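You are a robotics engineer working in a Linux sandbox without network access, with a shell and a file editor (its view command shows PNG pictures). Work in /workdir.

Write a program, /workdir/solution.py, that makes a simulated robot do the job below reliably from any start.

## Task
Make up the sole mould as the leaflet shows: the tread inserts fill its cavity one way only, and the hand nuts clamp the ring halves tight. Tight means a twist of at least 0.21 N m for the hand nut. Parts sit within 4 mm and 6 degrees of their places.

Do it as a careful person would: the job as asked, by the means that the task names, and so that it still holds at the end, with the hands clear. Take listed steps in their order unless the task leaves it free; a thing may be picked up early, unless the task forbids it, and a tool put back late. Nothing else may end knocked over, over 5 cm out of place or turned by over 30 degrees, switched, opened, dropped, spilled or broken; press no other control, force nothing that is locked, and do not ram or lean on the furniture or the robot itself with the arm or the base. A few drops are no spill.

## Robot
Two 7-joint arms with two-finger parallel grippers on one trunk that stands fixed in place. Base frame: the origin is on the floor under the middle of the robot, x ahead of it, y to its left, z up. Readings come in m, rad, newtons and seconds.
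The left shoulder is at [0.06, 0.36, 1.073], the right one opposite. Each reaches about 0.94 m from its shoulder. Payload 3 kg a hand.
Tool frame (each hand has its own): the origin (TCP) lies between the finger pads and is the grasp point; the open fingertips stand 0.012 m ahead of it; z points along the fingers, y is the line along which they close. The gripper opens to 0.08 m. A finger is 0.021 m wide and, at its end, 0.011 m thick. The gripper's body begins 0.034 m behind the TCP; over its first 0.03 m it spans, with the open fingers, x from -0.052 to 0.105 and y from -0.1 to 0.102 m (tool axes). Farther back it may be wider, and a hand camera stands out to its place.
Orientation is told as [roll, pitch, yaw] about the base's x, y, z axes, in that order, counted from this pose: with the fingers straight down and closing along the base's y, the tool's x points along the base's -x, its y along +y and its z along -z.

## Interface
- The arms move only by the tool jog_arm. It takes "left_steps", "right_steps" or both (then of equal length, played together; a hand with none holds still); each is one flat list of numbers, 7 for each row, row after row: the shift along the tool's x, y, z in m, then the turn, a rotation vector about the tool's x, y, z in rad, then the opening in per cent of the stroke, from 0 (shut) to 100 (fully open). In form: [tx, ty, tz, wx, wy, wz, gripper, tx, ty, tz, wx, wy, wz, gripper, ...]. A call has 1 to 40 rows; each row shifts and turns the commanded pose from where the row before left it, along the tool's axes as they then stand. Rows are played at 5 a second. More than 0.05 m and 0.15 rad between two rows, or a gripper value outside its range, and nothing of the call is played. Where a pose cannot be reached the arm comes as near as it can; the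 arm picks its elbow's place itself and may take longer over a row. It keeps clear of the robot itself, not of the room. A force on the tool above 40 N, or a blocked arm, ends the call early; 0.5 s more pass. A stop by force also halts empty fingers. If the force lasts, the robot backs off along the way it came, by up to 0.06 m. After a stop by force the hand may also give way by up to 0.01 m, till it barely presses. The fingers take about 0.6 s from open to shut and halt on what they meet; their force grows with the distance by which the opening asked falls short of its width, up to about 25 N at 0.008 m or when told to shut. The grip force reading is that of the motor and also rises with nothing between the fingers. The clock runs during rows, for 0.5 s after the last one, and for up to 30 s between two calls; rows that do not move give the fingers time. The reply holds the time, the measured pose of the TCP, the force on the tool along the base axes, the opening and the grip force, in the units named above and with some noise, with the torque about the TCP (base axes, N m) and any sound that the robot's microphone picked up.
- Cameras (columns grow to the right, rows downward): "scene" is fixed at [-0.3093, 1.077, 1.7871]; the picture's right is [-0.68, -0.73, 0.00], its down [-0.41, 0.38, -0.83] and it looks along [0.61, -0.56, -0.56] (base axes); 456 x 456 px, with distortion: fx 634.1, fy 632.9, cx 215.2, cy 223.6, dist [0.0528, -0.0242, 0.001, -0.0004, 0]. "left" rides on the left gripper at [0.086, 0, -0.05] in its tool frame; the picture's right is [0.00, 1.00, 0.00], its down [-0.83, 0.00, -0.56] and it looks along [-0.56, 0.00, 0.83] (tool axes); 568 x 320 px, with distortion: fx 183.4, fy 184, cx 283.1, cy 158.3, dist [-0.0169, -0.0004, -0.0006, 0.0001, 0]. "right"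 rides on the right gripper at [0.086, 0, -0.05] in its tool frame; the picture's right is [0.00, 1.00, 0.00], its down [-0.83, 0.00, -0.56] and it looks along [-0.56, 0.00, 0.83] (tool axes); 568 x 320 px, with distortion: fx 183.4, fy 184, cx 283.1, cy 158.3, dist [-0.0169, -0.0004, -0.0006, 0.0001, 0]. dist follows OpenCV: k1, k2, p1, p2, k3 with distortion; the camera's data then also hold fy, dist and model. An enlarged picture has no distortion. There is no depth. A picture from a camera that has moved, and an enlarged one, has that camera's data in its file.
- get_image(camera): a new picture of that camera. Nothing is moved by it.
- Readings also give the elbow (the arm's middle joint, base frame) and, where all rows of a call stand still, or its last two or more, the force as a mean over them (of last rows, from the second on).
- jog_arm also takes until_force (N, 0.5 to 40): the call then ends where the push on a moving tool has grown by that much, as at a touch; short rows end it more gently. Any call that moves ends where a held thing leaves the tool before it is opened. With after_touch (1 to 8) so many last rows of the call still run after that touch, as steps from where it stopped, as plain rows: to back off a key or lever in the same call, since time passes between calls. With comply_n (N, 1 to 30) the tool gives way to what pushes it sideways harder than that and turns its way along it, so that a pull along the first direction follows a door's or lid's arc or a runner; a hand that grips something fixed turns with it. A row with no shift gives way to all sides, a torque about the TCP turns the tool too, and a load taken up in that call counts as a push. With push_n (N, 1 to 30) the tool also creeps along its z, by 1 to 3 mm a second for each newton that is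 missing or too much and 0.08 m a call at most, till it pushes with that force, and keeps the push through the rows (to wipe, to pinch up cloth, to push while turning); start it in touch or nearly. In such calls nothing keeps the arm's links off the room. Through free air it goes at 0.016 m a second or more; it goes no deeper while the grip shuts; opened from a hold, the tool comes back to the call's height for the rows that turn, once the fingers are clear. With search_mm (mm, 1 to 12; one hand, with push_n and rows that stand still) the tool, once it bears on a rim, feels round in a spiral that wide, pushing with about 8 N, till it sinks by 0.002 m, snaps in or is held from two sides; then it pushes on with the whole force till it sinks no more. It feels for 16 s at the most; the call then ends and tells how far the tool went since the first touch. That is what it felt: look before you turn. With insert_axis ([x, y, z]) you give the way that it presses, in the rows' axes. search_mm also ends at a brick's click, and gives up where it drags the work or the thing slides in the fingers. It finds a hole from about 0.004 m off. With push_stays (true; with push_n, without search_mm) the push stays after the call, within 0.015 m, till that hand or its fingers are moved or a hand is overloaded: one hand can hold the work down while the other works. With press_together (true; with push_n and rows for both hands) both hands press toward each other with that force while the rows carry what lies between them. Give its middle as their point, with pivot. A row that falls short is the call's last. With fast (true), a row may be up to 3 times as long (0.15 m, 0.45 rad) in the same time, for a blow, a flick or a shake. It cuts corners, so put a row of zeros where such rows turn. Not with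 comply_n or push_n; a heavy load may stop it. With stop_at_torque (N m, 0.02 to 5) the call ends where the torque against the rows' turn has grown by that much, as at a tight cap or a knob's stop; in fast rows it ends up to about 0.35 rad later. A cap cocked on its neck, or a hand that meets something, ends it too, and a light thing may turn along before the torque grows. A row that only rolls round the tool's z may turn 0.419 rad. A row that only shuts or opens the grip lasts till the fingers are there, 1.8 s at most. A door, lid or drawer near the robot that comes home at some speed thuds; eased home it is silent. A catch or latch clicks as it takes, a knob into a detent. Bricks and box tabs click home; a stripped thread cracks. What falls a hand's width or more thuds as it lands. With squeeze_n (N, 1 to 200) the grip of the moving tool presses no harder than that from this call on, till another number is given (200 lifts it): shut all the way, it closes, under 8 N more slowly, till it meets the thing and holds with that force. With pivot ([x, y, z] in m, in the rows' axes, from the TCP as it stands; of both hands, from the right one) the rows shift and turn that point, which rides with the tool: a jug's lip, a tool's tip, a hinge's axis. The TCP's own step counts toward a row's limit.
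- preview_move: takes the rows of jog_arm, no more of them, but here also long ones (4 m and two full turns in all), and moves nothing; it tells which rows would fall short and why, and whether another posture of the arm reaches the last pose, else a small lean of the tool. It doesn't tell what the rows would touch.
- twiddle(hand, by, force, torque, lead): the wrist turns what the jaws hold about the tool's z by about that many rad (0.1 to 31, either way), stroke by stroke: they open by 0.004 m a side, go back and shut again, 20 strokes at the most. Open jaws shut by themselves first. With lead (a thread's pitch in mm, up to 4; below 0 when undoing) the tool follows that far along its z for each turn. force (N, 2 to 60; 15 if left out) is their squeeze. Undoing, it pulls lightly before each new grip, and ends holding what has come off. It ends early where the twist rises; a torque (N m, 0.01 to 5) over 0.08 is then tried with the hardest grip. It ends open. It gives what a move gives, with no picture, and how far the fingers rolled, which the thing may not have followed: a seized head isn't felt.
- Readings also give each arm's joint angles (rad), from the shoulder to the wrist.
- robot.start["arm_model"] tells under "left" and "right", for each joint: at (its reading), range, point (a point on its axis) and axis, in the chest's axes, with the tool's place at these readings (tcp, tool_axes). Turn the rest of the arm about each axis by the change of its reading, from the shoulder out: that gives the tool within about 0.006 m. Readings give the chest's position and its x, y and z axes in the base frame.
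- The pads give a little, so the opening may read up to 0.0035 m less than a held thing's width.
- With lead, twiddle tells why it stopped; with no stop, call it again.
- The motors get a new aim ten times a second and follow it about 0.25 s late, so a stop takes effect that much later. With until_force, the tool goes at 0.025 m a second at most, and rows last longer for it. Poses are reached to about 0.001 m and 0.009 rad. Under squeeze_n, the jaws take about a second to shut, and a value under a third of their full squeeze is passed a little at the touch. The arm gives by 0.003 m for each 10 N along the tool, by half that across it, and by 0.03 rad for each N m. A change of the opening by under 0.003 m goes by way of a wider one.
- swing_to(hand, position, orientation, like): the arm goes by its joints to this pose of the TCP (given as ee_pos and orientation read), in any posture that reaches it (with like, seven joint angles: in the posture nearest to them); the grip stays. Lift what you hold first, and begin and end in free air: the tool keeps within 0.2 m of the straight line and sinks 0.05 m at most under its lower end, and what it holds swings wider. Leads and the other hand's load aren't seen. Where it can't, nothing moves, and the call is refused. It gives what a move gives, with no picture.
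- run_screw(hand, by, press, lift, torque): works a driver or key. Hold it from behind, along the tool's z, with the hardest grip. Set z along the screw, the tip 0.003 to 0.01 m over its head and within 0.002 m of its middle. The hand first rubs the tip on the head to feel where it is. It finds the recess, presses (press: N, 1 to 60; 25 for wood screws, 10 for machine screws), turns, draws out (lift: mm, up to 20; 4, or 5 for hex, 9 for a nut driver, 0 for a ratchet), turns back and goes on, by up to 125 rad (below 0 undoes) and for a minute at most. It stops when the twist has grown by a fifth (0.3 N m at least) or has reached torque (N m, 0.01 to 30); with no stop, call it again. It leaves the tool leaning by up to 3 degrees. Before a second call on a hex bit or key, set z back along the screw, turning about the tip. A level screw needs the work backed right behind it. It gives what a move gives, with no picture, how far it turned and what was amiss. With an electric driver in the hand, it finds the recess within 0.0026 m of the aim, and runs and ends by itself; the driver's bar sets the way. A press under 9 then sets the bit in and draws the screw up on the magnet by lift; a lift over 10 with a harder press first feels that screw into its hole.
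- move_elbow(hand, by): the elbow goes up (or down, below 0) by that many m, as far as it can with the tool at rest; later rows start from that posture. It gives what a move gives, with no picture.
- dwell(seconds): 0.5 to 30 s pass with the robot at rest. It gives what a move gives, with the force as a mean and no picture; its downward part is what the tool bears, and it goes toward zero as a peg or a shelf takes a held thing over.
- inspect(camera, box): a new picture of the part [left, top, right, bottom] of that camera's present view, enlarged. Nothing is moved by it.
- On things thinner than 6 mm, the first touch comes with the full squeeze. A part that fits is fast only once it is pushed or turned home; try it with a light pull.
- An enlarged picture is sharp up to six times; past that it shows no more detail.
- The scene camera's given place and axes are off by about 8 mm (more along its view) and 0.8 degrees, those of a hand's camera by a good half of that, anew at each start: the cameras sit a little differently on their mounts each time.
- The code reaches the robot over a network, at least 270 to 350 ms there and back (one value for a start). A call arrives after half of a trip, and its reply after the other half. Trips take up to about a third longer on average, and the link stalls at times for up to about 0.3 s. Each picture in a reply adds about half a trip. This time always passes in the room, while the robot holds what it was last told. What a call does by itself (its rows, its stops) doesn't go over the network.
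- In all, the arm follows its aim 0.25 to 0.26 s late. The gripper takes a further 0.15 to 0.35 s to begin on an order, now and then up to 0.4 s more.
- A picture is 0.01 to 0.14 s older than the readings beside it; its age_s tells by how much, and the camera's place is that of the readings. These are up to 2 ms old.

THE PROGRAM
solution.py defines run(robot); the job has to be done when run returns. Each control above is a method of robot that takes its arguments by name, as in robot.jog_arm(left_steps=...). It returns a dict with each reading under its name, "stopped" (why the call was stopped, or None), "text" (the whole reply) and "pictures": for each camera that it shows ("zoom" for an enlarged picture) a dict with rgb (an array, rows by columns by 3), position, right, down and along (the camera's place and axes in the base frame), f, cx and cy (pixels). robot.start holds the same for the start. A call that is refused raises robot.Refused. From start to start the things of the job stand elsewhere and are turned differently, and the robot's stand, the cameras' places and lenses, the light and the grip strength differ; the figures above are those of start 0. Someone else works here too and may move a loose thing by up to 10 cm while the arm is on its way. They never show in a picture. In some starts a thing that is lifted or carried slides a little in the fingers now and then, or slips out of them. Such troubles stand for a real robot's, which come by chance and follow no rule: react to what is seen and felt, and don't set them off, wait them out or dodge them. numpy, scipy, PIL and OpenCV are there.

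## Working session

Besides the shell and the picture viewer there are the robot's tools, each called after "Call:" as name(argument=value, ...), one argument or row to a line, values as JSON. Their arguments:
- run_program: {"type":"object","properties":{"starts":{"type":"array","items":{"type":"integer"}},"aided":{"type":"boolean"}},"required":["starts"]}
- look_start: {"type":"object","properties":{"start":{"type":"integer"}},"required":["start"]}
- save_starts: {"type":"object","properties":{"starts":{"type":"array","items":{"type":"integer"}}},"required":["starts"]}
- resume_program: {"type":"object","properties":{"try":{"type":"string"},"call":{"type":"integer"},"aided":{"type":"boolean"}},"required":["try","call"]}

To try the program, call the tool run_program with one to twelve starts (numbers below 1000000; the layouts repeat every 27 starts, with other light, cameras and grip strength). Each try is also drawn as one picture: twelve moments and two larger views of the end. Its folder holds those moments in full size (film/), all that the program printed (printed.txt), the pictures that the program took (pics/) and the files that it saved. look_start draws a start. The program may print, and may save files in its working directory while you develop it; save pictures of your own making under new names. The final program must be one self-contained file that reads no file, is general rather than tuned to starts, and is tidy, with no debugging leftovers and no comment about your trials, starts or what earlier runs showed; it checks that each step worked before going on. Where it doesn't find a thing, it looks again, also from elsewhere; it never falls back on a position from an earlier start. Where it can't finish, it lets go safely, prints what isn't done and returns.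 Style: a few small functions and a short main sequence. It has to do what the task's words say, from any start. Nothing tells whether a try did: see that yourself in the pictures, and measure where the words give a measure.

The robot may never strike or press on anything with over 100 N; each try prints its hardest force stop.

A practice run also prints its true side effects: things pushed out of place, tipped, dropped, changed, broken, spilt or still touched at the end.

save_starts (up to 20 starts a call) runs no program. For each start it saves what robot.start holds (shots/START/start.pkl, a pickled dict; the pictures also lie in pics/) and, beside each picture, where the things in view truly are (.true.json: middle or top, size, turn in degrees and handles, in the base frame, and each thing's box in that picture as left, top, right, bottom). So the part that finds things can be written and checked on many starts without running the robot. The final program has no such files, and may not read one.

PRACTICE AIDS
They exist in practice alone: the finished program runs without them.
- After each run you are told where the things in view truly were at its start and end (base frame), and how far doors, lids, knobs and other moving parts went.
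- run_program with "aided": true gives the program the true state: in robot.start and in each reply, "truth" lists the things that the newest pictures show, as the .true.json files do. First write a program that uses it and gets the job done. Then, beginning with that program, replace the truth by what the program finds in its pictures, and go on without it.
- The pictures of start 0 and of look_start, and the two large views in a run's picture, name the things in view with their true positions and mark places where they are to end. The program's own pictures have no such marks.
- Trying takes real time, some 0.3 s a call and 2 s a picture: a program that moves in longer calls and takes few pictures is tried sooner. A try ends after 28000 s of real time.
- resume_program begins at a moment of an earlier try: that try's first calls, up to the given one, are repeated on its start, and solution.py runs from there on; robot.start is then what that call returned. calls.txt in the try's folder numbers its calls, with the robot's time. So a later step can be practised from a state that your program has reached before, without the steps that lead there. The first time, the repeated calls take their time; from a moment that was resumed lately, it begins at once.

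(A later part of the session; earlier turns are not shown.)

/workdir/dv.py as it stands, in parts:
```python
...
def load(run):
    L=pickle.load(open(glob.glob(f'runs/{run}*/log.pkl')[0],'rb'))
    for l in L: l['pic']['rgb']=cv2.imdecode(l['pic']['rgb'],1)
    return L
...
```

View /workdir/pics/b.png

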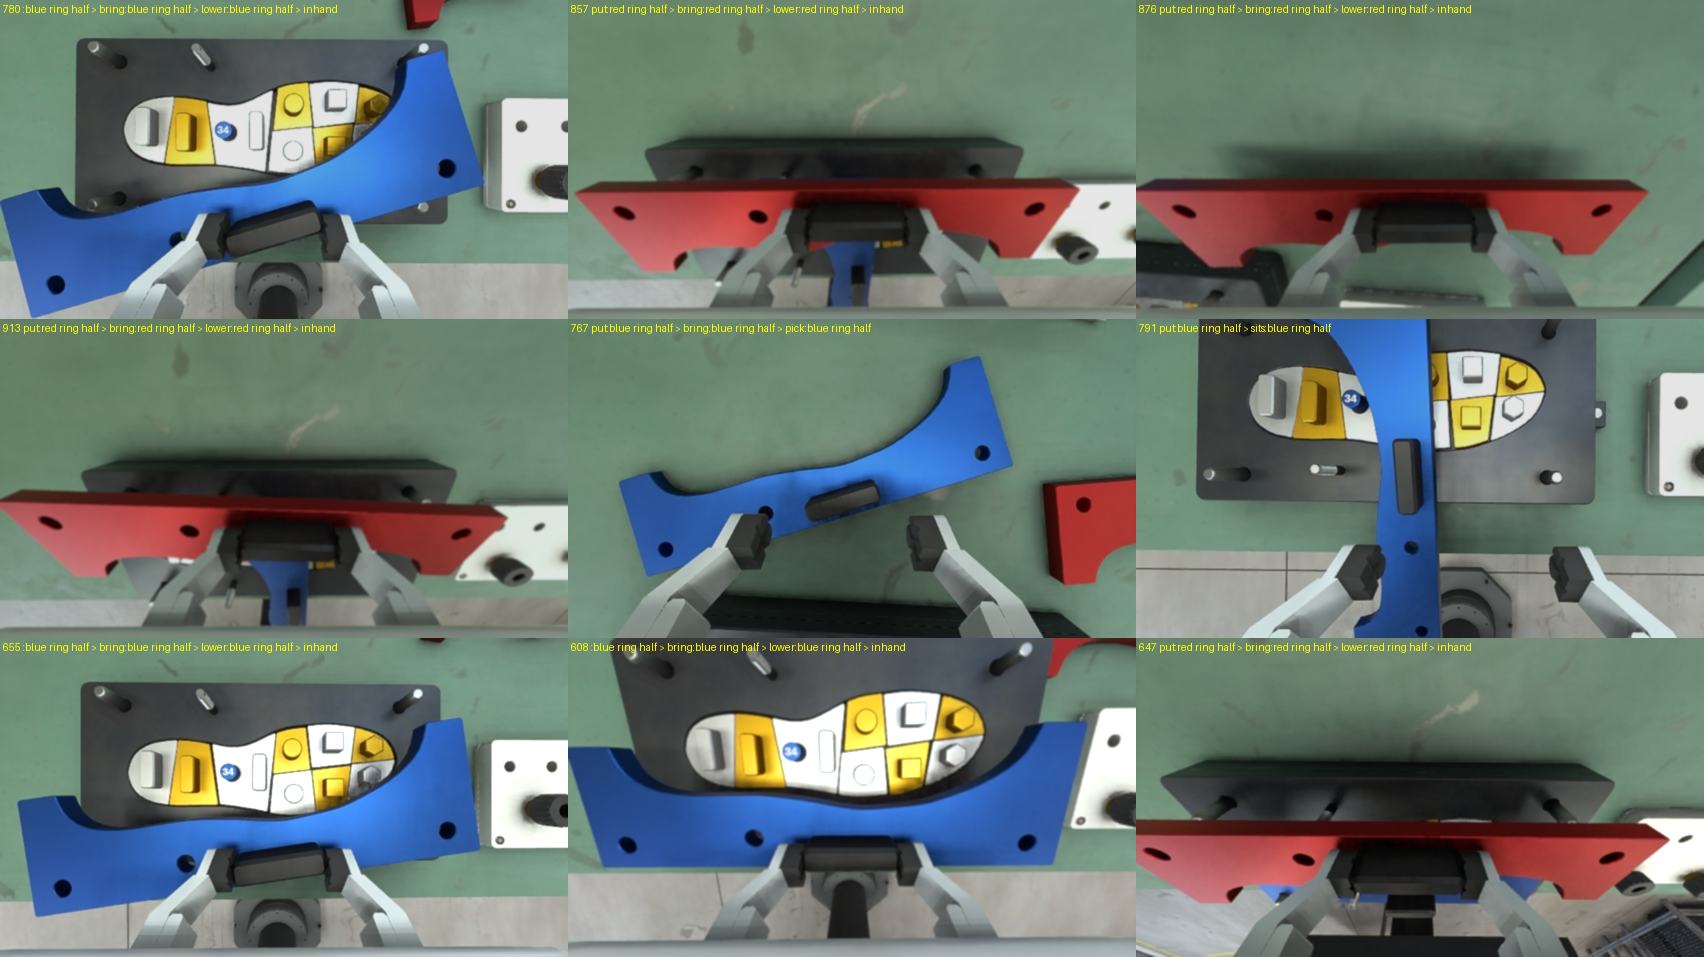

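```bash
cd /workdir; grep -c feel runs/027_start7/trace.txt; grep -E -B12 "insert TROUBLE it did not" runs/027_start7/trace.txt | cut -c1-150 | sed -E "s/ +/ /g" | grep -v "commanded pose" | tail -32; python3 - <<'EOF'
import pickle,numpy as np,re
np.set_printoptions(precision=1,suppress=True,linewidth=200)
J={r[0]:r for r in pickle.load(open('runs/027_start7/joints.pkl','rb'))}
for l in open('runs/027_start7/trace.txt'):
    if 'insert TROUBLE it did not' in l:
        n=int(l.split()[0]); p=max(int(k.split()[0]) for k in open('runs/027_start7/trace.txt') if 'pick:' in k and 'grip' in k and int(k.split()[0])<n)
        print(l[:50].split()); 
        for k in range(p+5,p+24):
            if k in J and J[k][3][2]<0.8 and abs(J[k][3][1]+.06)<.03: print(k,np.array(J[k][3])*1e3,np.array(J[k][5]),J[k][7]*1e3,end=' | ')
        print()
EOF
```

```text
0
 340 621 SLIP []
 346 628 locate far tread insert (-0.2 -4.0 2.7 | 4.3 -6.5 -1.1) q 0.21
 346 628 sits:far tread insert False [([0.784, 0.209, 0.75], -176.0, 0)]
 352 636 look_near:far tread insert None [([0.784, 0.209, 0.75], -176.0, 0)]
 356 658 examine_plate:far tread insert 0.53 0.21 0.27 0.20 0.91
 357 658 examine_plate:far tread insert 0.96 0.22 0.30 0.17 0.61
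 357 658 find:far tread insert (785.0 207.0 740.0 | 0.0 0.0 -175.6) [([0.784, 0.209, 0.75], -176.0, 0)]
 360 670 locate far tread insert (0.7 0.3 0.0 | 0.0 0.0 -0.2) q 0.80
 365 682 pick:far tread insert grip (-1.9 0.0 23.9 | 0.0 0.0 0.0) short 4.4 w 14.4 askew 0.00
 383 711 !! the left tool went since the first touch: [-0.0055, 0.0076, -0.0012]
 401 737 bring:far tread insert TROUBLE it did not go in, and is back where it was (787.8 207.3 819.6 | 0.0 0.3 -175.6) w 20.3
--
 423 793 pick:far tread insert grip (2.0 0.0 25.5 | 0.0 0.0 0.0) short 6.0 w 14.4 askew 0.00
 437 821 !! the left tool went since the first touch: [-0.0044, 0.0041, -0.0087]
 446 833 locate far tread insert (-3.9 2.7 -1.0 | 0.2 0.4 2.5) q 0.95
 446 833 sits:far tread insert True [([0.71, -0.061, 0.77], -88.0, 0)]
 446 833 put:far tread insert DONE
 450 840 examine_plate:near tread insert 0.53
 451 840 examine_plate:near tread insert 0.86 0.30 0.30 0.59
 451 840 find:near tread insert (737.5 445.6 740.0 | 0.0 0.0 -70.9) [([0.737, 0.446, 0.75], -71.0, 0)]
 454 849 locate near tread insert (1.4 -0.7 0.0 | 0.0 0.0 -0.6) q 0.83
 459 861 pick:near tread insert grip (-1.6 0.0 22.9 | 0.0 0.0 0.0) short 3.4 w 14.6 askew 0.00
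 477 904 !! the left tool went since the first touch: [-0.0005, -0.0026, 0.0002]
 495 933 bring:near tread insert TROUBLE it did not go in, and is back where it was (739.6 444.4 818.1 | -0.1 -0.1 -71.4) w 20.7
 503 945 locate near tread insert (-1.5 2.6 -0.7 | -9.2 13.7 -2.9) q 0.27
 503 945 sits:near tread insert False [([0.738, 0.447, 0.75], -71.0, 0)]
 509 956 look_near:near tread insert (739.1 445.8 740.0 | 0.0 0.0 -70.9) [([0.738, 0.447, 0.75], -71.0, 0)]
 509 956 find:near tread insert (739.1 445.8 740.0 | 0.0 0.0 -70.9) [([0.738, 0.447, 0.75], -71.0, 0)]
 512 980 locate near tread insert (-0.6 0.3 0.0 | 0.0 0.0 -0.6) q 0.77
 517 993 pick:near tread insert grip (1.4 0.0 23.6 | 0.0 0.0 0.0) short 4.1 w 14.8 askew 0.00
 527 1028 !! the left tool went since the first touch: [-0.0005, -0.0027, 0.0001]
 537 1047 bring:near tread insert TROUBLE it did not go in, and is back where it was (739.9 440.7 817.7 | 0.0 -0.2 -71.6) w 20.7
['401', '737', 'bring:far', 'tread', 'insert', 'TROUBLE', 'it']
372 [714.3 -62.1 799.9] [0.  0.6 0.1] 14.4 | 376 [716.5 -59.5 799.8] [-0.3 -0.2  0. ] 14.4 | 380 [715.7 -62.4 798.8] [-0.1 -0.8 -0.1] 14.4 | 381 [714.5 -63.7 794.8] [0.8 0.1 1.2] 14.4 | 382 [716.  -63.  792.5] [-4.   2.9 14.3] 14.4 | 383 [710.2 -55.8 791.8] [-1.5  1.9  6.2] 14.4 | 
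['495', '933', 'bring:near', 'tread', 'insert', 'TROUBLE', 'i']
466 [678.2 -60.  799.1] [-0.8 -0.1 -1.2] 14.6 | 470 [674.8 -62.2 797.6] [ 0.2  0.  -1.4] 14.6 | 474 [677.  -60.6 799.5] [-0.1  1.  -1.5] 14.6 | 475 [676.4 -60.3 792. ] [0.8 0.3 0.2] 14.6 | 476 [678.5 -62.4 792.3] [-0.4 -0.1 12.1] 14.6 | 477 [676.1 -64.  792.3] [1.5 0.2 4.5] 14.6 | 
['537', '1047', 'bring:near', 'tread', 'insert', 'TROUBLE', 'i']
524 [676.4 -64.8 799.3] [-0.5  0.3 -0.5] 14.8 | 525 [677.2 -62.8 792.2] [-0.2  0.2  0.2] 14.8 | 526 [677.5 -63.9 791.9] [-1.  -0.7 12.1] 14.8 | 527 [677.4 -66.6 791. ] [-0.2  1.3  6.6] 14.8 | 
```

```bash
cd /workdir && wc -l src/*.py && cat src/a_geometry.py src/b_parts.py
```

```text
  105 src/a_geometry.py
   87 src/b_parts.py
  192 src/c_vision.py
  156 src/d_arm.py
  188 src/e_finding.py
  212 src/f_handling.py
  940 total
"""Make up the sole mould in the leaflet's order: inserts, size plug, pillars, ring halves, nuts.

Lengths are in metres, except in the tables of the parts' drawings, which are in millimetres.
A pose is (x, y, z, roll, pitch, yaw) in the base frame.
"""
from collections import namedtuple

import cv2
import numpy as np
from scipy.interpolate import CubicSpline
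from scipy.optimize import least_squares
from scipy.spatial.transform import Rotation

PI = np.pi
MM = 1e-3
UP = np.array([0.0, 0.0, 1.0])


# ---------------------------------------------------------------- geometry

def wrap(angle):
    return (angle + PI) % (2 * PI) - PI


def unit(vectors):
    return vectors / np.linalg.norm(vectors, axis=-1, keepdims=True)


def turn(pose):
    return Rotation.from_euler('xyz', pose[..., 3:]).as_matrix()


def place(pose, points):
    """Points of a thing's own frame in the base frame, for one pose or for many."""
    moved = np.asarray(points) @ np.swapaxes(turn(pose), -1, -2)
    return moved + (pose[:3] if pose.ndim == 1 else pose[:, None, :3])


def upright(position, yaw=0.0):
    return np.array([*position, 0, 0, yaw], float)


def raised(pose, height):
    return pose + (0, 0, height, 0, 0, 0)


def compose(outer, inner):
    """A pose that is given in the frame of another, in the base frame."""
    angles = Rotation.from_matrix(turn(outer) @ turn(inner)).as_euler('xyz')
    return np.r_[place(outer, inner[:3]), angles]


def inverse(pose):
    back = turn(pose).T
    return np.r_[-back @ pose[:3], Rotation.from_matrix(back).as_euler('xyz')]


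def tilt(pose):
    return np.arccos(min(turn(pose)[2, 2], 1))


def apart(first, second):
    """The level distance between two points or poses."""
    return np.linalg.norm(np.subtract(first[:2], second[:2]))


def area(points):
    """The area of the convex hull of these points, seen from above."""
    return cv2.contourArea(cv2.convexHull(np.float32(points[:, :2])))


def box(length, width):
    return np.array([(1, 1), (-1, 1), (-1, -1), (1, -1)]) * (length / 2, width / 2)


def polygon(across, sides=24, centre=(0, 0)):
    angles = (np.arange(sides) + 0.5) * 2 * PI / sides
    return np.c_[np.cos(angles), np.sin(angles)] * across / 2 / np.cos(PI / sides) + centre


def hole(across, centre):
    return polygon(across, centre=centre)[::-1]


def cut(corners, degrees, offset):
    """What is left of a polygon behind the line with this normal and offset."""
    depth = offset - corners @ (np.cos(np.radians(degrees)), np.sin(np.radians(degrees)))
    kept = []
    for p, q, a, b in zip(corners, np.roll(corners, -1, 0), depth, np.roll(depth, -1)):
        kept += [p] * int(a >= 0) + ([p + (q - p) * a / (a - b)] if a * b < 0 else [])
    return np.array(kept)


def outline(corners, height, step):
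    """Rows of (point, outward normal), evenly spread along a polygon that runs anticlockwise."""
    sides = np.roll(corners, -1, 0) - corners
    lengths = np.linalg.norm(sides, axis=1)
    ends = np.cumsum(lengths)
    along = np.arange(step / 2, ends[-1], step)
    i = np.searchsorted(ends, along)
    x, y = unit(sides[i]).T
    points = corners[i] + np.c_[x, y] * (along - ends[i] + lengths[i])[:, None]
    return np.c_[np.c_[points, 0 * x + height] * MM, y, -x, 0 * x]


# ---------------------------------------------------------------- the parts' drawings
# The mould's frame: origin in the middle of its top, x from heel to toe, y away from the robot.

CAVITY = [(-123.2, -0.6), (-113.7, -20.9), (-89.9, -30.4), (-67.8, -31.6), (-33.2, -32.0),
          (-22.7, -33.4), (-10.3, -35.2), (22.6, -40.5), (39.6, -39.4), (58.8, -37.2),
          (75.5, -32.3), (119.2, -2.0), (123.2, 13.3), (116.6, 28.6), (74.7, 44.5), (60.3, 45.7),
          (39.3, 44.3), (18.1, 41.2), (2.8, 35.1), (-22.4, 25.1), (-51.9, 28.7), (-68.4, 31.0),
          (-91.1, 30.3), (-113.5, 21.1)]
CROSS_JOINTS = [(0, -200), (-7.84, -80.3), (8.08, -43.31), (-5.54, 8.22), (5.81, 44.17),
                (-6.53, 80.16), (0, 200)]           # normal and offset of the joints of the inserts
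LONG_JOINT = (96.36, -1.81)
PILLAR_HOLES = [(-125, 60, -16), (-125, -60, -16), (125, 60, -16), (125, -60, -16)]
STUDS = [(-45, 56, 20), (-45, -56, 20)]             # where a nut's foot meets the thread
PLUG_HOLE = (-25.6, -0.1, 0)                        # in the waist insert's frame
RACK = [(x, 28, -12) for x in (-66, -22, 22, 66)]   # the pillars' feet, in the tray's frame
MOULD_SIZE = (330, 163.5)
BENCH, TRAY_TOP, MOULD_TOP = 0.740, 0.756, 0.770    # heights over the floor, in metres

# A tone weighs red, green and blue so that a thing is brighter than what lies round it.
TONES = dict(silver=(2, -1, 0), yellow=(2, -1, 0), blue=(-1, 0, 1.5), red=(1.5, -1, 0),
             black=(0, -1, 0), grey=(1, -2, 1))
Shape = namedtuple('Shape', 'colour edge')

# A part's origin is on its underside, below where it is gripped. There it has this width and so
# many sides. The TCP holds it at a height, and at yaws that leave the fingers room at its seat,
# into which it sinks by its depth.
Part = namedtuple('Part', 'name colour edge width sides height yaws depth seat')
ALONG, ACROSS = (PI / 2, -PI / 2), (0,)


def sole(inset):
    """The cavity's outline, drawn in by inset."""
    rim = np.array(CAVITY + CAVITY[:1])
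    along = np.r_[0, np.cumsum(np.linalg.norm(np.diff(rim, axis=0), axis=1))]
    curve, steps = CubicSpline(along, rim, bc_type='periodic'), np.arange(0, along[-1], 2.0)
    return curve(steps) + inset * unit(curve(steps, 1))[:, ::-1] * (-1, 1)


def insert(name, colour, row, side, knob, width, sides, yaws):
    """An 8 mm plate with a knob on it."""
    (back, start), (front, end) = CROSS_JOINTS[row:row + 2]
    plate = cut(cut(sole(1.9), back + 180, -start - 0.55), front, end - 0.55)
    if side:
        plate = cut(plate, LONG_JOINT[0] + 90 * (1 + side), -side * LONG_JOINT[1] - 0.55)
    top = box(width - 1, 30) if sides == 2 else polygon(width - 1, sides)
    edge = np.r_[outline(plate - knob, 7.4, 2.5), outline(top, 20.6, 1.5)]
    return Part(name + ' insert', colour, edge, width * MM, sides, 0.0195, yaws, 0.01, (*knob, -10))


def ring_half(colour, side):
    """A 10 mm plate with a handle and three holes."""
    inner = sole(2.6)
    inner = np.roll(inner, -inner[:, 0].argmin(), 0)
    toe = inner[:, 0].argmax()
    ends = [(-145, 0), (-145, 75.3 * side), (145, 75.3 * side), (145, 11.7)]
    plate = np.r_[ends, inner[toe::-1]] if side < 0 else np.r_[ends[::-1], inner[:toe:-1]]
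    handle = (15, 61 * side)
    rims = [plate] + [hole(11.2, at[:2]) for at in PILLAR_HOLES + STUDS if at[1] * side > 0]
    edge = np.vstack([outline(rim - handle, 10, 5) for rim in rims])
    return Part(colour + ' ring half', colour, edge, 0.052, 2, 0.0215, ALONG[1:], 0.028,
                (*handle, 0))


def peg(name, colour, rims, length, width, height, yaw, depth):
    """A round part that stands upright; rims are the diameters of the circles on its top."""
    edge = np.vstack([outline(polygon(across), length, across / 14) for across in rims])
    return Part(name, colour, edge, width * MM, 24, height * MM, (yaw,), depth * MM, None)


MOULD = Shape('black', outline(box(*MOULD_SIZE), -2, 5))
TRAY = Shape('silver', outline(box(168.5, 109), 0, 4))
INSERTS = [insert('heel tip', 'silver', 0, 0, (-96.6, 1.35), 11, 2, ALONG),
           insert('heel', 'yellow', 1, 0, (-62.6, -2.75), 11, 2, ALONG),
           insert('waist', 'silver', 2, 0, (-2.6, -1.2), 11, 2, ALONG),
           insert('far toe', 'yellow', 5, 1, (97.4, 21.6), 15, 6, ALONG),
           insert('near toe', 'silver', 5, -1, (95.0, -5.2), 15, 6, ALONG),
           insert('far tread', 'silver', 4, 1, (62.3, 25.0), 15, 4, ACROSS),
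           insert('near tread', 'yellow', 4, -1, (62.5, -14.1), 15, 4, ACROSS),
           insert('far ball', 'yellow', 3, 1, (26.1, 20.3), 16, 24, ACROSS),
           insert('near ball', 'silver', 3, -1, (26.65, -19.2), 16, 24, ACROSS)]
WAIST = INSERTS[2]
RINGS = BLUE_RING, RED_RING = ring_half('blue', -1), ring_half('red', 1)
PLUG = peg('size plug', 'blue', [13.4], 21.6, 13, 25, PI, 8)
PILLAR = peg('guide pillar', 'silver', [6.4], 38, 9, 34, -PI / 2, 16)
NUT = peg('hand nut', 'black', [29.4, 13], 20, 29, 21, PI, 8)
```

```bash
cd /workdir && cat src/c_vision.py src/d_arm.py
```

```text
# ---------------------------------------------------------------- seeing

MAT = np.array([110.0, 140.0, 118.0])               # the mat's colour in a balanced picture
FLAT = [0, 1, 5]                                    # the components of a pose that slide on a table
NEARBY = (0.005, 0.005, 0, 0, 0, 0.1)               # how far a pose may be off after a first look
RANDOM = np.random.default_rng(0)


def balance(rgb):
    """The gains that give the green mat its usual colour."""
    r, g, b = np.moveaxis(rgb.astype(float), 2, 0)
    mat = rgb[(g > 1.03 * r) & (g > 1.06 * b) & (b > 0.6 * g)]
    return MAT / np.median(mat, axis=0) if len(mat) > 1000 else np.ones(3)


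class View:
    """A picture, free of distortion, with the place and the axes of its camera."""

    def __init__(self, picture, mount, gain):
        self.lens = np.array([[picture['f'], 0, picture['cx'] - 0.5],
                              [0, picture.get('fy', picture['f']), picture['cy'] - 0.5], [0, 0, 1]])
        self.rgb = np.float32(np.minimum(picture['rgb'] * gain, 255 * np.min(gain)))
        if 'dist' in picture:
            self.rgb = cv2.undistort(self.rgb, self.lens, np.array(picture['dist']))
        self.rgb = cv2.GaussianBlur(self.rgb, (0, 0), 0.7)
        axes = np.column_stack([picture['right'], picture['down'], picture['along']])
        self.told = np.array(picture['position']), Rotation.from_matrix(axes).as_matrix()
        self.remount(mount)

    def remount(self, mount):
        """Allow for how the camera really sits on the hand."""
        position, axes = self.told
        self.position = position + axes @ mount[:3]
        self.axes = axes @ Rotation.from_rotvec(mount[3:]).as_matrix()

    def project(self, points):
        seen = (points - self.position) @ (self.axes @ self.lens.T)
        return seen[..., :2] / np.maximum(seen[..., 2:], 1e-3)

    def ground(self, pixels, height):
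        """The points at this height that the pixels show."""
        rays = np.c_[pixels, np.ones(len(pixels))] @ np.linalg.inv(self.axes @ self.lens.T)
        return self.position + rays * (height - self.position[2]) / np.minimum(rays[:, 2:], -1e-3)

    def tone(self, colour):
        return self.rgb @ np.float32(TONES[colour])

    def mask(self, colour):
        r, g, b = np.moveaxis(self.rgb, 2, 0) + 1
        return {'mat': lambda: (g > 1.1 * r) & (g > 1.05 * b) & (b > 0.6 * g),
                'yellow': lambda: (b < 0.7 * g) & (r > 0.95 * g) & (r < 1.8 * g) & (r > 60),
                'silver': lambda: (r > 0.92 * g) & (b > 0.8 * g) & (b < 1.25 * g) & (g > 110),
                'blue': lambda: (b > 1.8 * r) & (b > 1.25 * g) & (b > 50),
                'red': lambda: (r > 2.2 * g) & (r > 50),
                'black': lambda: (g < 105) & (g < 1.12 * r) & (b < 1.4 * g) & (r < 1.4 * g),
                }[colour]().astype(np.uint8)

    def patches(self, shape, height):
        """The outlines, at this height, of the patches with about a shape's colour and size."""
        mask = cv2.morphologyEx(self.mask(shape.colour), cv2.MORPH_OPEN, np.ones((2, 2)))
        contours, _ = cv2.findContours(mask, cv2.RETR_EXTERNAL, cv2.CHAIN_APPROX_NONE)
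        rims = [self.ground(contour[:, 0], height) for contour in contours]
        misfits = [abs(np.log(area(rim) / area(shape.edge) + 1e-6)) for rim in rims]
        return [rims[i] for i in np.argsort(misfits)
                if misfits[i] < 1 and 0.57 < rims[i][:, 0].mean() < 1.0]


def sample(image, pixels):
    """The image's values at pixels of any place; not a number outside it."""
    flat = np.float32(pixels).reshape(-1, pixels.shape[-2], 2)
    values = cv2.remap(image, flat, None, cv2.INTER_LINEAR, borderValue=np.nan)
    return values.reshape(pixels.shape[:-1])


def contrast(view, shape, poses, gap):
    """For each pose and outline point: how clearly (-1 to 1) the tone falls across the outline."""
    points, normals = shape.edge[:, :3], shape.edge[:, 3:]
    tone = view.tone(shape.colour)
    inside, outside = (sample(tone, view.project(place(poses, points + normals * side)))
                       for side in (-gap, gap))
    return np.nan_to_num(np.tanh((inside - outside) / 30))


def search(views, shape, pose, spread, count=2000, gap=0.003):
    """The pose, within spread of this one, in which the outline fits best: sift and narrow down."""
    spread = np.array(spread, float)
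    middle = np.r_[shape.edge[:, :2].mean(0), 0]
    shape = Shape(shape.colour, shape.edge - np.r_[middle, 0, 0, 0])
    size = np.linalg.norm(shape.edge[:, :2], axis=1).mean()
    poses = compose(pose, upright(middle)) + RANDOM.uniform(-1, 1, (count, 6)) * spread
    for gap in np.geomspace(gap, 0.0008, 5):
        chunks = np.array_split(poses, len(poses) // 5000 + 1)
        scores = np.concatenate([sum(contrast(view, shape, chunk, gap).mean(1) for view in views)
                                 for chunk in chunks])
        best = poses[np.argsort(-scores)[:count // 40]]
        step = np.minimum(gap / 2 / np.array([1, 1, 1, size, size, size]), spread / 2)
        poses = np.r_[best, np.repeat(best, 20, 0) + RANDOM.normal(size=(20 * len(best), 6)) * step]
    return compose(best[0], upright(-middle))


def edges(view, shape, pose, reach, wanted=True):
    """The outline points that have an edge within reach, with that edge's pixel and normal."""
    points, normals = shape.edge[:, :3], shape.edge[:, 3:]
    pixels = view.project(place(pose, points))
    along = view.project(place(pose, points + np.cross(UP, normals) * MM)) - pixels
    across = unit(along + 1e-9)[:, ::-1] * (-1, 1)
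    span = max(2, round(np.median(np.linalg.norm(along, axis=1)) * reach / MM))
    steps, tone = np.arange(-span - 0.75, span + 1, 0.5), view.tone(shape.colour)
    profile = sample(tone, pixels[:, None] + across[:, None] * steps[:, None])
    fall = np.nan_to_num(profile[:, :-3] - profile[:, 3:])
    peak = fall.argmax(1).clip(1, fall.shape[1] - 2)
    a, b, c = (fall[np.arange(len(fall)), peak + k] for k in (-1, 0, 1))
    offset = steps[peak] + 0.75 + 0.25 * (a - c) / np.minimum(a - 2 * b + c, -1e-3)
    pixels = pixels + across * offset[:, None]
    slant = np.subtract(*sample(tone, pixels + 2 * unit(along + 1e-9) * [[[1]], [[-1]]]))
    good = wanted & (b > 6) & (b >= a) & (b >= c) & (abs(slant) < 0.7 * b)
    return points[good], pixels[good], across[good]


def misses(view, pose, found):
    """How far (mm) the outline points, in this pose, lie from the edges found for them."""
    points, pixels, across = found
    points = place(pose, points)
    scale = (points - view.position) @ view.axes[:, 2] / view.lens[0, 0] / MM
    return ((view.project(points) - pixels) * across).sum(1) * scale


def fit(views, shape, pose, free=FLAT, reaches=(0.002, 0.001)):
    """The pose refined in its free components, and the share of the outline that bears it out."""
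    pose, free = pose.copy(), list(free)
    bounds = (pose + np.outer((-1, 1), (0.02, 0.02, 0.02, 0.3, 0.3, 0.3)))[:, free]
    for reach in reaches:
        found = [edges(view, shape, pose, reach) for view in views]

        def residuals(values):
            pose[free] = values
            return np.concatenate([misses(view, pose, each) for view, each in zip(views, found)])
        if len(residuals(pose[free])) < 12:
            return pose, 0.0
        left = residuals(least_squares(residuals, pose[free], bounds=bounds, loss='cauchy',
                                       f_scale=0.3, x_scale='jac', max_nfev=20).x)
    return pose, (abs(left) < 0.7).sum() / len(shape.edge) / len(views)


def locate(views, shape, pose, spread=NEARBY, count=500, free=FLAT):
    """The shape's pose within spread of this one, and the share of its outline that is seen."""
    pose, _ = fit(views, shape, search(views, shape, pose, spread, count), free)
    return pose, np.mean([fit([view], shape, pose, (0, 1), [0.001])[1] for view in views])


def coloured(view, shape, pose):
    """The share of the band just inside the outline that has the shape's colour."""
    band = place(pose, shape.edge[:, :3] - shape.edge[:, 3:] * 0.002)
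    return np.nan_to_num(sample(np.float32(view.mask(shape.colour)), view.project(band))).mean()


def lay_over(shape, point, yaw):
    """The pose that puts the middle of a shape's outline over a point."""
    return compose(upright(point, yaw), upright([*-shape.edge[:, :2].mean(0), 0]))


def silhouette(view, mould, reach):
    """The edges of those sides of the mould that stand out against the mat."""
    points, normals = place(mould, MOULD.edge[:, :3]), MOULD.edge[:, 3:] @ turn(mould).T
    beyond = view.project(points + normals * (reach + 0.002))
    on_mat = sample(np.float32(view.mask('mat')), beyond) > 0.5
    facing_away = ((points - view.position) * normals).sum(1) > 0
    return edges(view, MOULD, mould, reach, on_mat & facing_away)


def adjust(views, mould):
    """The mould's pose and the camera's mounting that explain these views, and the typical miss.

    Each view may shift a little, since the hand's position is read with noise.
    """
    def residuals(values):
        mould[FLAT], shifts = values[6:9], values[9:].reshape(-1, 3)
        for view, shift in zip(views, shifts):
            view.remount(values[:6])
            view.position = view.position + shift
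        return np.concatenate([misses(view, mould, each) for view, each in zip(views, found)]
                              + [shifts.ravel() / MM / 2])

    mould, values = mould.copy(), np.r_[np.zeros(6), mould[FLAT], np.zeros(3 * len(views))]
    for reach in (0.012, 0.005, 0.002):
        found = [silhouette(view, mould, reach) for view in views]
        values = least_squares(residuals, values, loss='soft_l1', f_scale=reach / MM / 5,
                               x_scale='jac', max_nfev=20).x
        miss = np.median(abs(residuals(values)))
    return mould, values[:6], miss


# ---------------------------------------------------------------- the arms

CAMERA = np.array([0.086, 0.0, -0.05])              # its place and its axes in the tool frame
CAMERA_AXES = np.array([[0, -0.827, -0.562], [1, 0, 0], [0, -0.562, 0.827]])
CLEAR = 0.845                                       # a hand this high passes over everything


class Trouble(Exception):
    """A step went wrong in a way that another try may mend."""


class Unfinished(Exception):
    """The job can't go on."""


def tool_axes(pose):
    return turn(pose) * (-1, 1, -1)


class Arm:
    """An arm with its gripper and camera. Pitch leans the hand so that its camera's side rises."""

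    def __init__(self, robot, side):
        self.robot, self.side, self.sign = robot, side, 1 if side == 'left' else -1
        self.shoulder = np.array([0.06, 0.36 * self.sign, 1.073])
        self.opening, self.holding, self.grip = 0.08, False, np.zeros(6)
        self.blocked = []                           # poses that the fingers could not get down to
        self.mount, self.mould = np.zeros(6), None
        self.whole = robot.start['pictures'][side]
        self.read(robot.start)

    def read(self, reply):
        self.pose = self.unwound(np.r_[reply[self.side + '_ee_pos'],
                                       reply[self.side + '_orientation']])
        self.width = reply[self.side + '_gripper_width']
        self.joints = reply[self.side + '_joint angles']
        return reply.get('stopped') or ''

    def easy_yaw(self, pose):
        """The yaw that puts the wrist's roll in the middle of its range."""
        x, y = pose[:2] - self.shoulder[:2]
        return np.arctan2(y, x) - self.sign * PI / 4

    def unwound(self, pose):
        return np.r_[pose[:5], self.easy_yaw(pose) + wrap(pose[5] - self.easy_yaw(pose))]

    def overstretch(self, pose):
        """How much farther than the arm's length a pose needs the wrist to be."""
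        fingers = tool_axes(pose)[:, 2]
        wrist = pose[:3] - 0.207 * fingers - self.shoulder
        stretch = np.hypot(wrist @ fingers, np.linalg.norm(np.cross(wrist, fingers)) - 0.088)
        return max(stretch - 0.712, 0)

    def shortfall(self, pose):
        """How far a pose lies beyond the arm's reach and the wrist's roll; zero within them."""
        return self.overstretch(pose) + max(abs(wrap(pose[5] - self.easy_yaw(pose))) - 2.76, 0)

    def jog(self, rows, **options):
        """Play rows of shifts and turns. Tell whether a stop that the options ask for came."""
        rows = np.c_[rows, np.full(len(rows), self.opening / 0.0008)]
        for first in range(0, len(rows), 40):
            steps = {self.side + '_steps': rows[first:first + 40].ravel().tolist()}
            stop = self.read(self.robot.jog_arm(**steps, **options))
            if self.holding and (self.width < 0.005 or 'left the tool' in stop):
                self.holding = False
                raise Trouble('it slipped out of the fingers')
            if stop and not options:
                raise Trouble(stop)
            if stop:
                return True
        return False

    def line_to(self, goal, step):
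        change = self.unwound(goal) - self.pose
        count = int(max(np.linalg.norm(change[:3]) / step, np.linalg.norm(change[3:]) / 0.13)) + 1
        return np.linspace(self.pose, self.pose + change, count + 1)

    def follow(self, path, **options):
        axes = tool_axes(path)
        back = np.swapaxes(axes[:-1], 1, 2)
        shifts = (back @ np.diff(path[:, :3], axis=0)[..., None])[..., 0]
        turns = Rotation.from_matrix(back @ axes[1:]).as_rotvec()
        return self.jog(np.c_[shifts, turns], **options)

    def go(self, goal, step=0.03, **options):
        return self.follow(self.line_to(goal, step), **options)

    def travel(self, goal):
        """Up, across and down to a pose. The way across bends inward where the arm is too short."""
        if self.pose[2] < CLEAR - 0.005:
            self.go(raised(self.pose, CLEAR - self.pose[2]))
        path = self.line_to(raised(goal, max(CLEAR - goal[2], 0)), 0.025)
        for pose in path[1:-1]:
            pose[:2] += unit(self.shoulder[:2] - pose[:2]) * 1.3 * self.overstretch(pose)
        self.follow(path)
        self.go(goal)

    def feel(self, shift, force):
        """Creep along a shift. Tell whether something was met on the way."""
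        return self.go(self.pose + np.r_[shift, 0, 0, 0], MM, until_force=force)

    def line_up(self, goal):
        """Come down to a pose from straight above, judging the line by several readings."""
        miss = goal[:2] - self.pose[:2]
        for _ in range(3):
            self.go(np.r_[self.pose[:2] + miss, raised(goal, 0.012)[2:]])
            line = []
            for height in (0.008, 0.004, 0):
                self.go(raised(self.pose, goal[2] + height - self.pose[2]), until_force=5)
                line.append(self.pose[:2])
            miss = goal[:2] - np.mean(line, axis=0)
            if np.linalg.norm(miss) < 0.0007:
                break

    def press(self, force, **options):
        """Push straight down, giving way as the options say."""
        down = (tool_axes(self.pose).T @ -UP).tolist()
        self.jog(np.zeros((12, 6)), push_n=force, insert_axis=down, **options)

    def set_fingers(self, opening):
        self.opening, self.holding = min(opening, 0.08), False
        self.jog(np.zeros((1, 6)))

    def aim(self, point, distance, yaw=PI, lean=0.6):
        """Point the camera at a point from this far. At the usual lean it looks straight down."""
        pose = np.array([0, 0, 0, 0, lean, -self.sign * yaw], float)
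        pose[:3] = point[:3] - tool_axes(pose) @ (CAMERA + CAMERA_AXES[:, 2] * distance)
        self.travel(pose)

    def look(self, point=None, radius=0.045):
        """A whole picture, or an enlarged one of what lies round a point."""
        if point is None:
            picture = self.whole = self.robot.get_image(camera=self.side)['pictures'][self.side]
        else:
            seen = (tool_axes(self.pose).T @ (point[:3] - self.pose[:3]) - CAMERA) @ CAMERA_AXES
            scale, size = self.whole['f'] / seen[2], np.array(self.whole['rgb'].shape[1::-1])
            half = size * min(radius * scale / size[1], 0.5)
            middle = np.clip(size / 2 + seen[:2] * scale, half, size - half)
            window = np.r_[middle - half, middle + half].round().astype(int).tolist()
            picture = self.robot.inspect(camera=self.side, box=window)['pictures']['zoom']
        self.pose[:3] = picture['position'] - tool_axes(self.pose) @ CAMERA
        return View(picture, self.mount, balance(self.whole['rgb']))

    def park(self):
        """Move out of the way, and untwist the shoulder if it has wound itself round."""
        self.opening = 0.08
        self.travel(upright([0.55, 0.45 * self.sign, 1.05], -self.sign * PI / 2))
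        if self.wound_up():
            self.read(self.robot.swing_to(hand=self.side, position=self.pose[:3].tolist(),
                                          orientation=wrap(self.pose[3:]).tolist(),
                                          like=self.robot.start[self.side + '_joint angles']))

    def wound_up(self):
        return max(abs(self.joints[0]), abs(self.joints[2])) > 1.5
```

```bash
cd /workdir && cat src/e_finding.py
```

```text
# ---------------------------------------------------------------- finding things

LEFT, MIDDLE, RIGHT = (0.68, 0.31), (0.72, 0.0), (0.66, -0.31)
FAR_LEFT, FAR_RIGHT = (0.82, 0.1), (0.8, -0.28)
# Views of the mould: how far to the arm's side of its middle, then distance, yaw and lean.
MOULD_VIEWS = [(0.12, 0.2, PI, 0.6), (-0.12, 0.2, PI, 0.6), (-0.05, 0.22, PI + 0.8, 0.3),
               (-0.07, 0.2, PI, 0), (0.12, 0.2, PI, 0), (0, 0.2, PI / 2, 0), (0, 0.28, PI / 2, 0.3),
               (0.1, 0.2, 0, 0.3), (-0.11, 0.2, 0, 0), (0, 0.2, -0.9, 0)]


def lookouts(arm, first):
    """Places to look at in turn: the first, then the others on the arm's side, nearest first."""
    zones = [zone for zone in (LEFT, MIDDLE, RIGHT, FAR_LEFT, FAR_RIGHT)
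             if zone[1] * arm.sign > -0.2 and zone != first]
    zones.sort(key=lambda zone: apart(zone, first))
    return [np.array([*zone, BENCH]) for zone in [first] + zones]


def find_mould(arm):
    """Look at the mould from several sides, which also shows how the camera sits on the hand."""
    rough = MOULD._replace(colour='grey')
    for lookout in lookouts(arm, MIDDLE):
        arm.aim(lookout, 0.39)
        view = arm.look()
        pose = search([view], rough, upright([*lookout[:2], MOULD_TOP], -PI / 2),
                      (0.1, 0.1, 0.015, 0, 0, 0.2), 8000, 0.008)
        if contrast(view, rough, pose[None], 0.003).mean() < 0.4:
            continue
        pose[2], views = MOULD_TOP, []
        for aside, *stance in MOULD_VIEWS:
            arm.aim(pose[:3] + (0, aside * arm.sign, 0), *stance)
            views.append(arm.look())
        mould, mount, miss = adjust(views, pose)
        if miss < 0.4:
            arm.mould, arm.mount = mould, mount
            return
    raise Unfinished('the mould was not found')


def on_mould(arm, millimetres):
    return compose(arm.mould, upright(np.multiply(millimetres, MM)))


def inside_mould(arm, points):
    """How far inside the mould's outline points lie; below zero outside it."""
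    local = place(inverse(arm.mould), points)[..., :2]
    return (np.multiply(MOULD_SIZE, MM / 2) - abs(local)).min(-1)


def radius(part):
    return max(0.5 * np.ptp(part.edge[:, 0]) - 0.02, 0.045)


def examine_plate(arm, part, guess):
    """The pose of an insert or ring half on the bench, unless what lies there is another part."""
    middle = place(guess, part.edge[:, :3].mean(0) * (1, 1, 0))
    view = arm.look(middle, radius(part))

    def match(shape):
        return locate([view], shape, lay_over(shape, middle, 0), (0.01, 0.01, 0, 0, 0, PI), 4000,
                      FLAT + [2])
    pose, share = match(part)
    rivals = [other for other in INSERTS if other.colour == part.colour and other is not part]
    if share > 0.5 and abs(pose[2] - BENCH) < 0.015 and all(match(r)[1] < share for r in rivals):
        return upright(view.ground(view.project(pose[None, :3]), BENCH)[0], pose[5])


def lettering(view, plug):
    """The yaw of the number on the plug's top."""
    grid = np.mgrid[-6:6:0.2, -6:6:0.2].reshape(2, -1).T * MM
    grid = grid[np.linalg.norm(grid, axis=1) < 0.0058]
    points = plug[:3] + np.c_[grid, np.full(len(grid), PLUG.edge[0, 2])]
    red = sample(view.rgb[..., 0].copy(), view.project(points)[None])[0]
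    x, y = np.linalg.eigh(np.cov(grid[red >= (red.max() + np.median(red)) / 2].T))[1][:, 1]
    return np.arctan2(y, x) % PI - PI


def examine_peg(arm, part, guess):
    """The pose of an upright round part, from straight above, or None if it isn't there."""
    top = raised(guess, part.edge[0, 2])
    arm.aim(top, 0.14)
    view = arm.look(top, 0.03)
    off = 0.003 if part is PILLAR else 0.012
    pose, share = locate([view], part, guess, (off, off, 0, 0, 0, 0), 2000, (0, 1))
    if share > 0.55:
        return upright(pose[:3], lettering(view, pose) if part is PLUG else guess[5])


def rack(view):
    """The places in the tray's rack that still hold a pillar."""
    for patch in view.patches(TRAY, TRAY_TOP):
        tray, share = locate([view], TRAY, upright(patch.mean(0), -PI / 2),
                             (0.015, 0.015, 0, 0, 0, 0.2), 4000)
        if share > 0.4:
            return [compose(tray, upright(np.multiply(foot, MM))) for foot in RACK]
    return []


def guesses(arm, part):
    """Where, off the mould, a whole picture suggests that the part may be."""
    view = arm.look()
    if part is PILLAR:
        return rack(view)
    level, top = (BENCH, 0.008) if part.seat else (TRAY_TOP, 0.018)
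    middles = [patch.mean(0) - UP * top for patch in view.patches(part, level + top)]
    return [lay_over(part, middle, -PI / 2) for middle in middles if inside_mould(arm, middle) < 0]


def find(arm, part, zone, last):
    """The part's pose: look where the hand last had it, then in its zone, then in the others."""
    if arm.wound_up():
        arm.park()
    pose = None if last is None or part is PILLAR else look_near(arm, part, last)
    if pose is not None:
        return pose
    for lookout in lookouts(arm, zone):
        arm.opening = 0.08
        arm.aim(lookout, 0.36 if part.seat else 0.25)
        for guess in guesses(arm, part):
            pose = (examine_plate if part.seat else examine_peg)(arm, part, guess)
            if pose is not None:
                return pose


def free_spot(arm):
    """A place on the mat, in easy reach, that has room for an insert."""
    arm.aim(np.array([*LEFT, BENCH]), 0.36)
    view = arm.look()
    x, y = np.mgrid[0.58:0.86:0.002, 0.15:0.53:0.002]
    grid = np.stack([x, y, np.full_like(x, BENCH)], -1)
    taken = np.uint8(~(sample(np.float32(view.mask('mat')), view.project(grid)) > 0.5))
    room = cv2.distanceTransform(1 - cv2.morphologyEx(taken, cv2.MORPH_OPEN, np.ones((7, 7))),
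                                 cv2.DIST_L2, 3)
    merit = np.minimum(room * 0.002, 0.06) - 0.15 * np.hypot(2 * (x - 0.7), y - 0.32)
    return grid.reshape(-1, 3)[merit.argmax()]


def stereo(arm, point, size):
    """Two enlarged pictures from above, one from each side of a point."""
    views, arm.opening = [], 0.08
    for aside in (0.05, -0.05):
        arm.aim(np.array([point[0], point[1] + aside, MOULD_TOP]), 0.17)
        views.append(arm.look(point, size))
    return views


def best_of(fits):
    return max(fits, key=lambda pose_and_share: pose_and_share[1])


def settle(views, part, pose):
    """A part's pose close to this one, level or not, and the share of its outline that is seen."""
    slant = 0.25 if part in INSERTS else 0.05 if part.seat else 0
    return locate(views, part, pose, (0.005, 0.005, 0.005, slant, slant, 0.1), 3000,
                  range(6 if part.seat else 3))


def look_near(arm, part, last):
    """The pose of a part that has come to rest near this pose, or None if it isn't there."""
    def attempt(position, across, height, count):
        return settle(views, part, search(views, part, upright(position, last[5]),
                                          (across, across, height, slant, slant, spin), count))
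    views = stereo(arm, last, radius(part) + 0.035)
    slant, spin = (0.3, PI) if part in INSERTS else (0.1, 0.4) if part.seat else (0, 0)
    fits = [settle(views, part, last)]
    fits += [attempt(last[:3] + (x, y, 0), 0.015, 0.023, 8000)
             for x in (-0.028, 0, 0.028) for y in (-0.028, 0, 0.028)]
    fits += [attempt(best_of(fits)[0][:3], 0.006, 0.004, 8000) for _ in range(4)]
    pose, share = best_of(fits)
    if share < 0.55:
        return None
    if not part.seat:
        return examine_peg(arm, part, pose)
    flat = tilt(pose) < 0.07 and pose[2] < BENCH + 0.005
    return upright((*pose[:2], BENCH), pose[5]) if flat else pose


def sits(arm, part, seat):
    """Whether the part is seen down in its seat."""
    if not part.seat:
        pose = examine_peg(arm, part, seat)
        return pose is not None and apart(pose, seat) < 0.004
    views = stereo(arm, seat, radius(part))
    pose, share = settle(views, part, seat)
    seen = share > 0.45 and max(coloured(view, part, pose) for view in views) > 0.6
    return seen and apart(pose, seat) < 0.005 and pose[2] < seat[2] + 0.005 and tilt(pose) < 0.09
```

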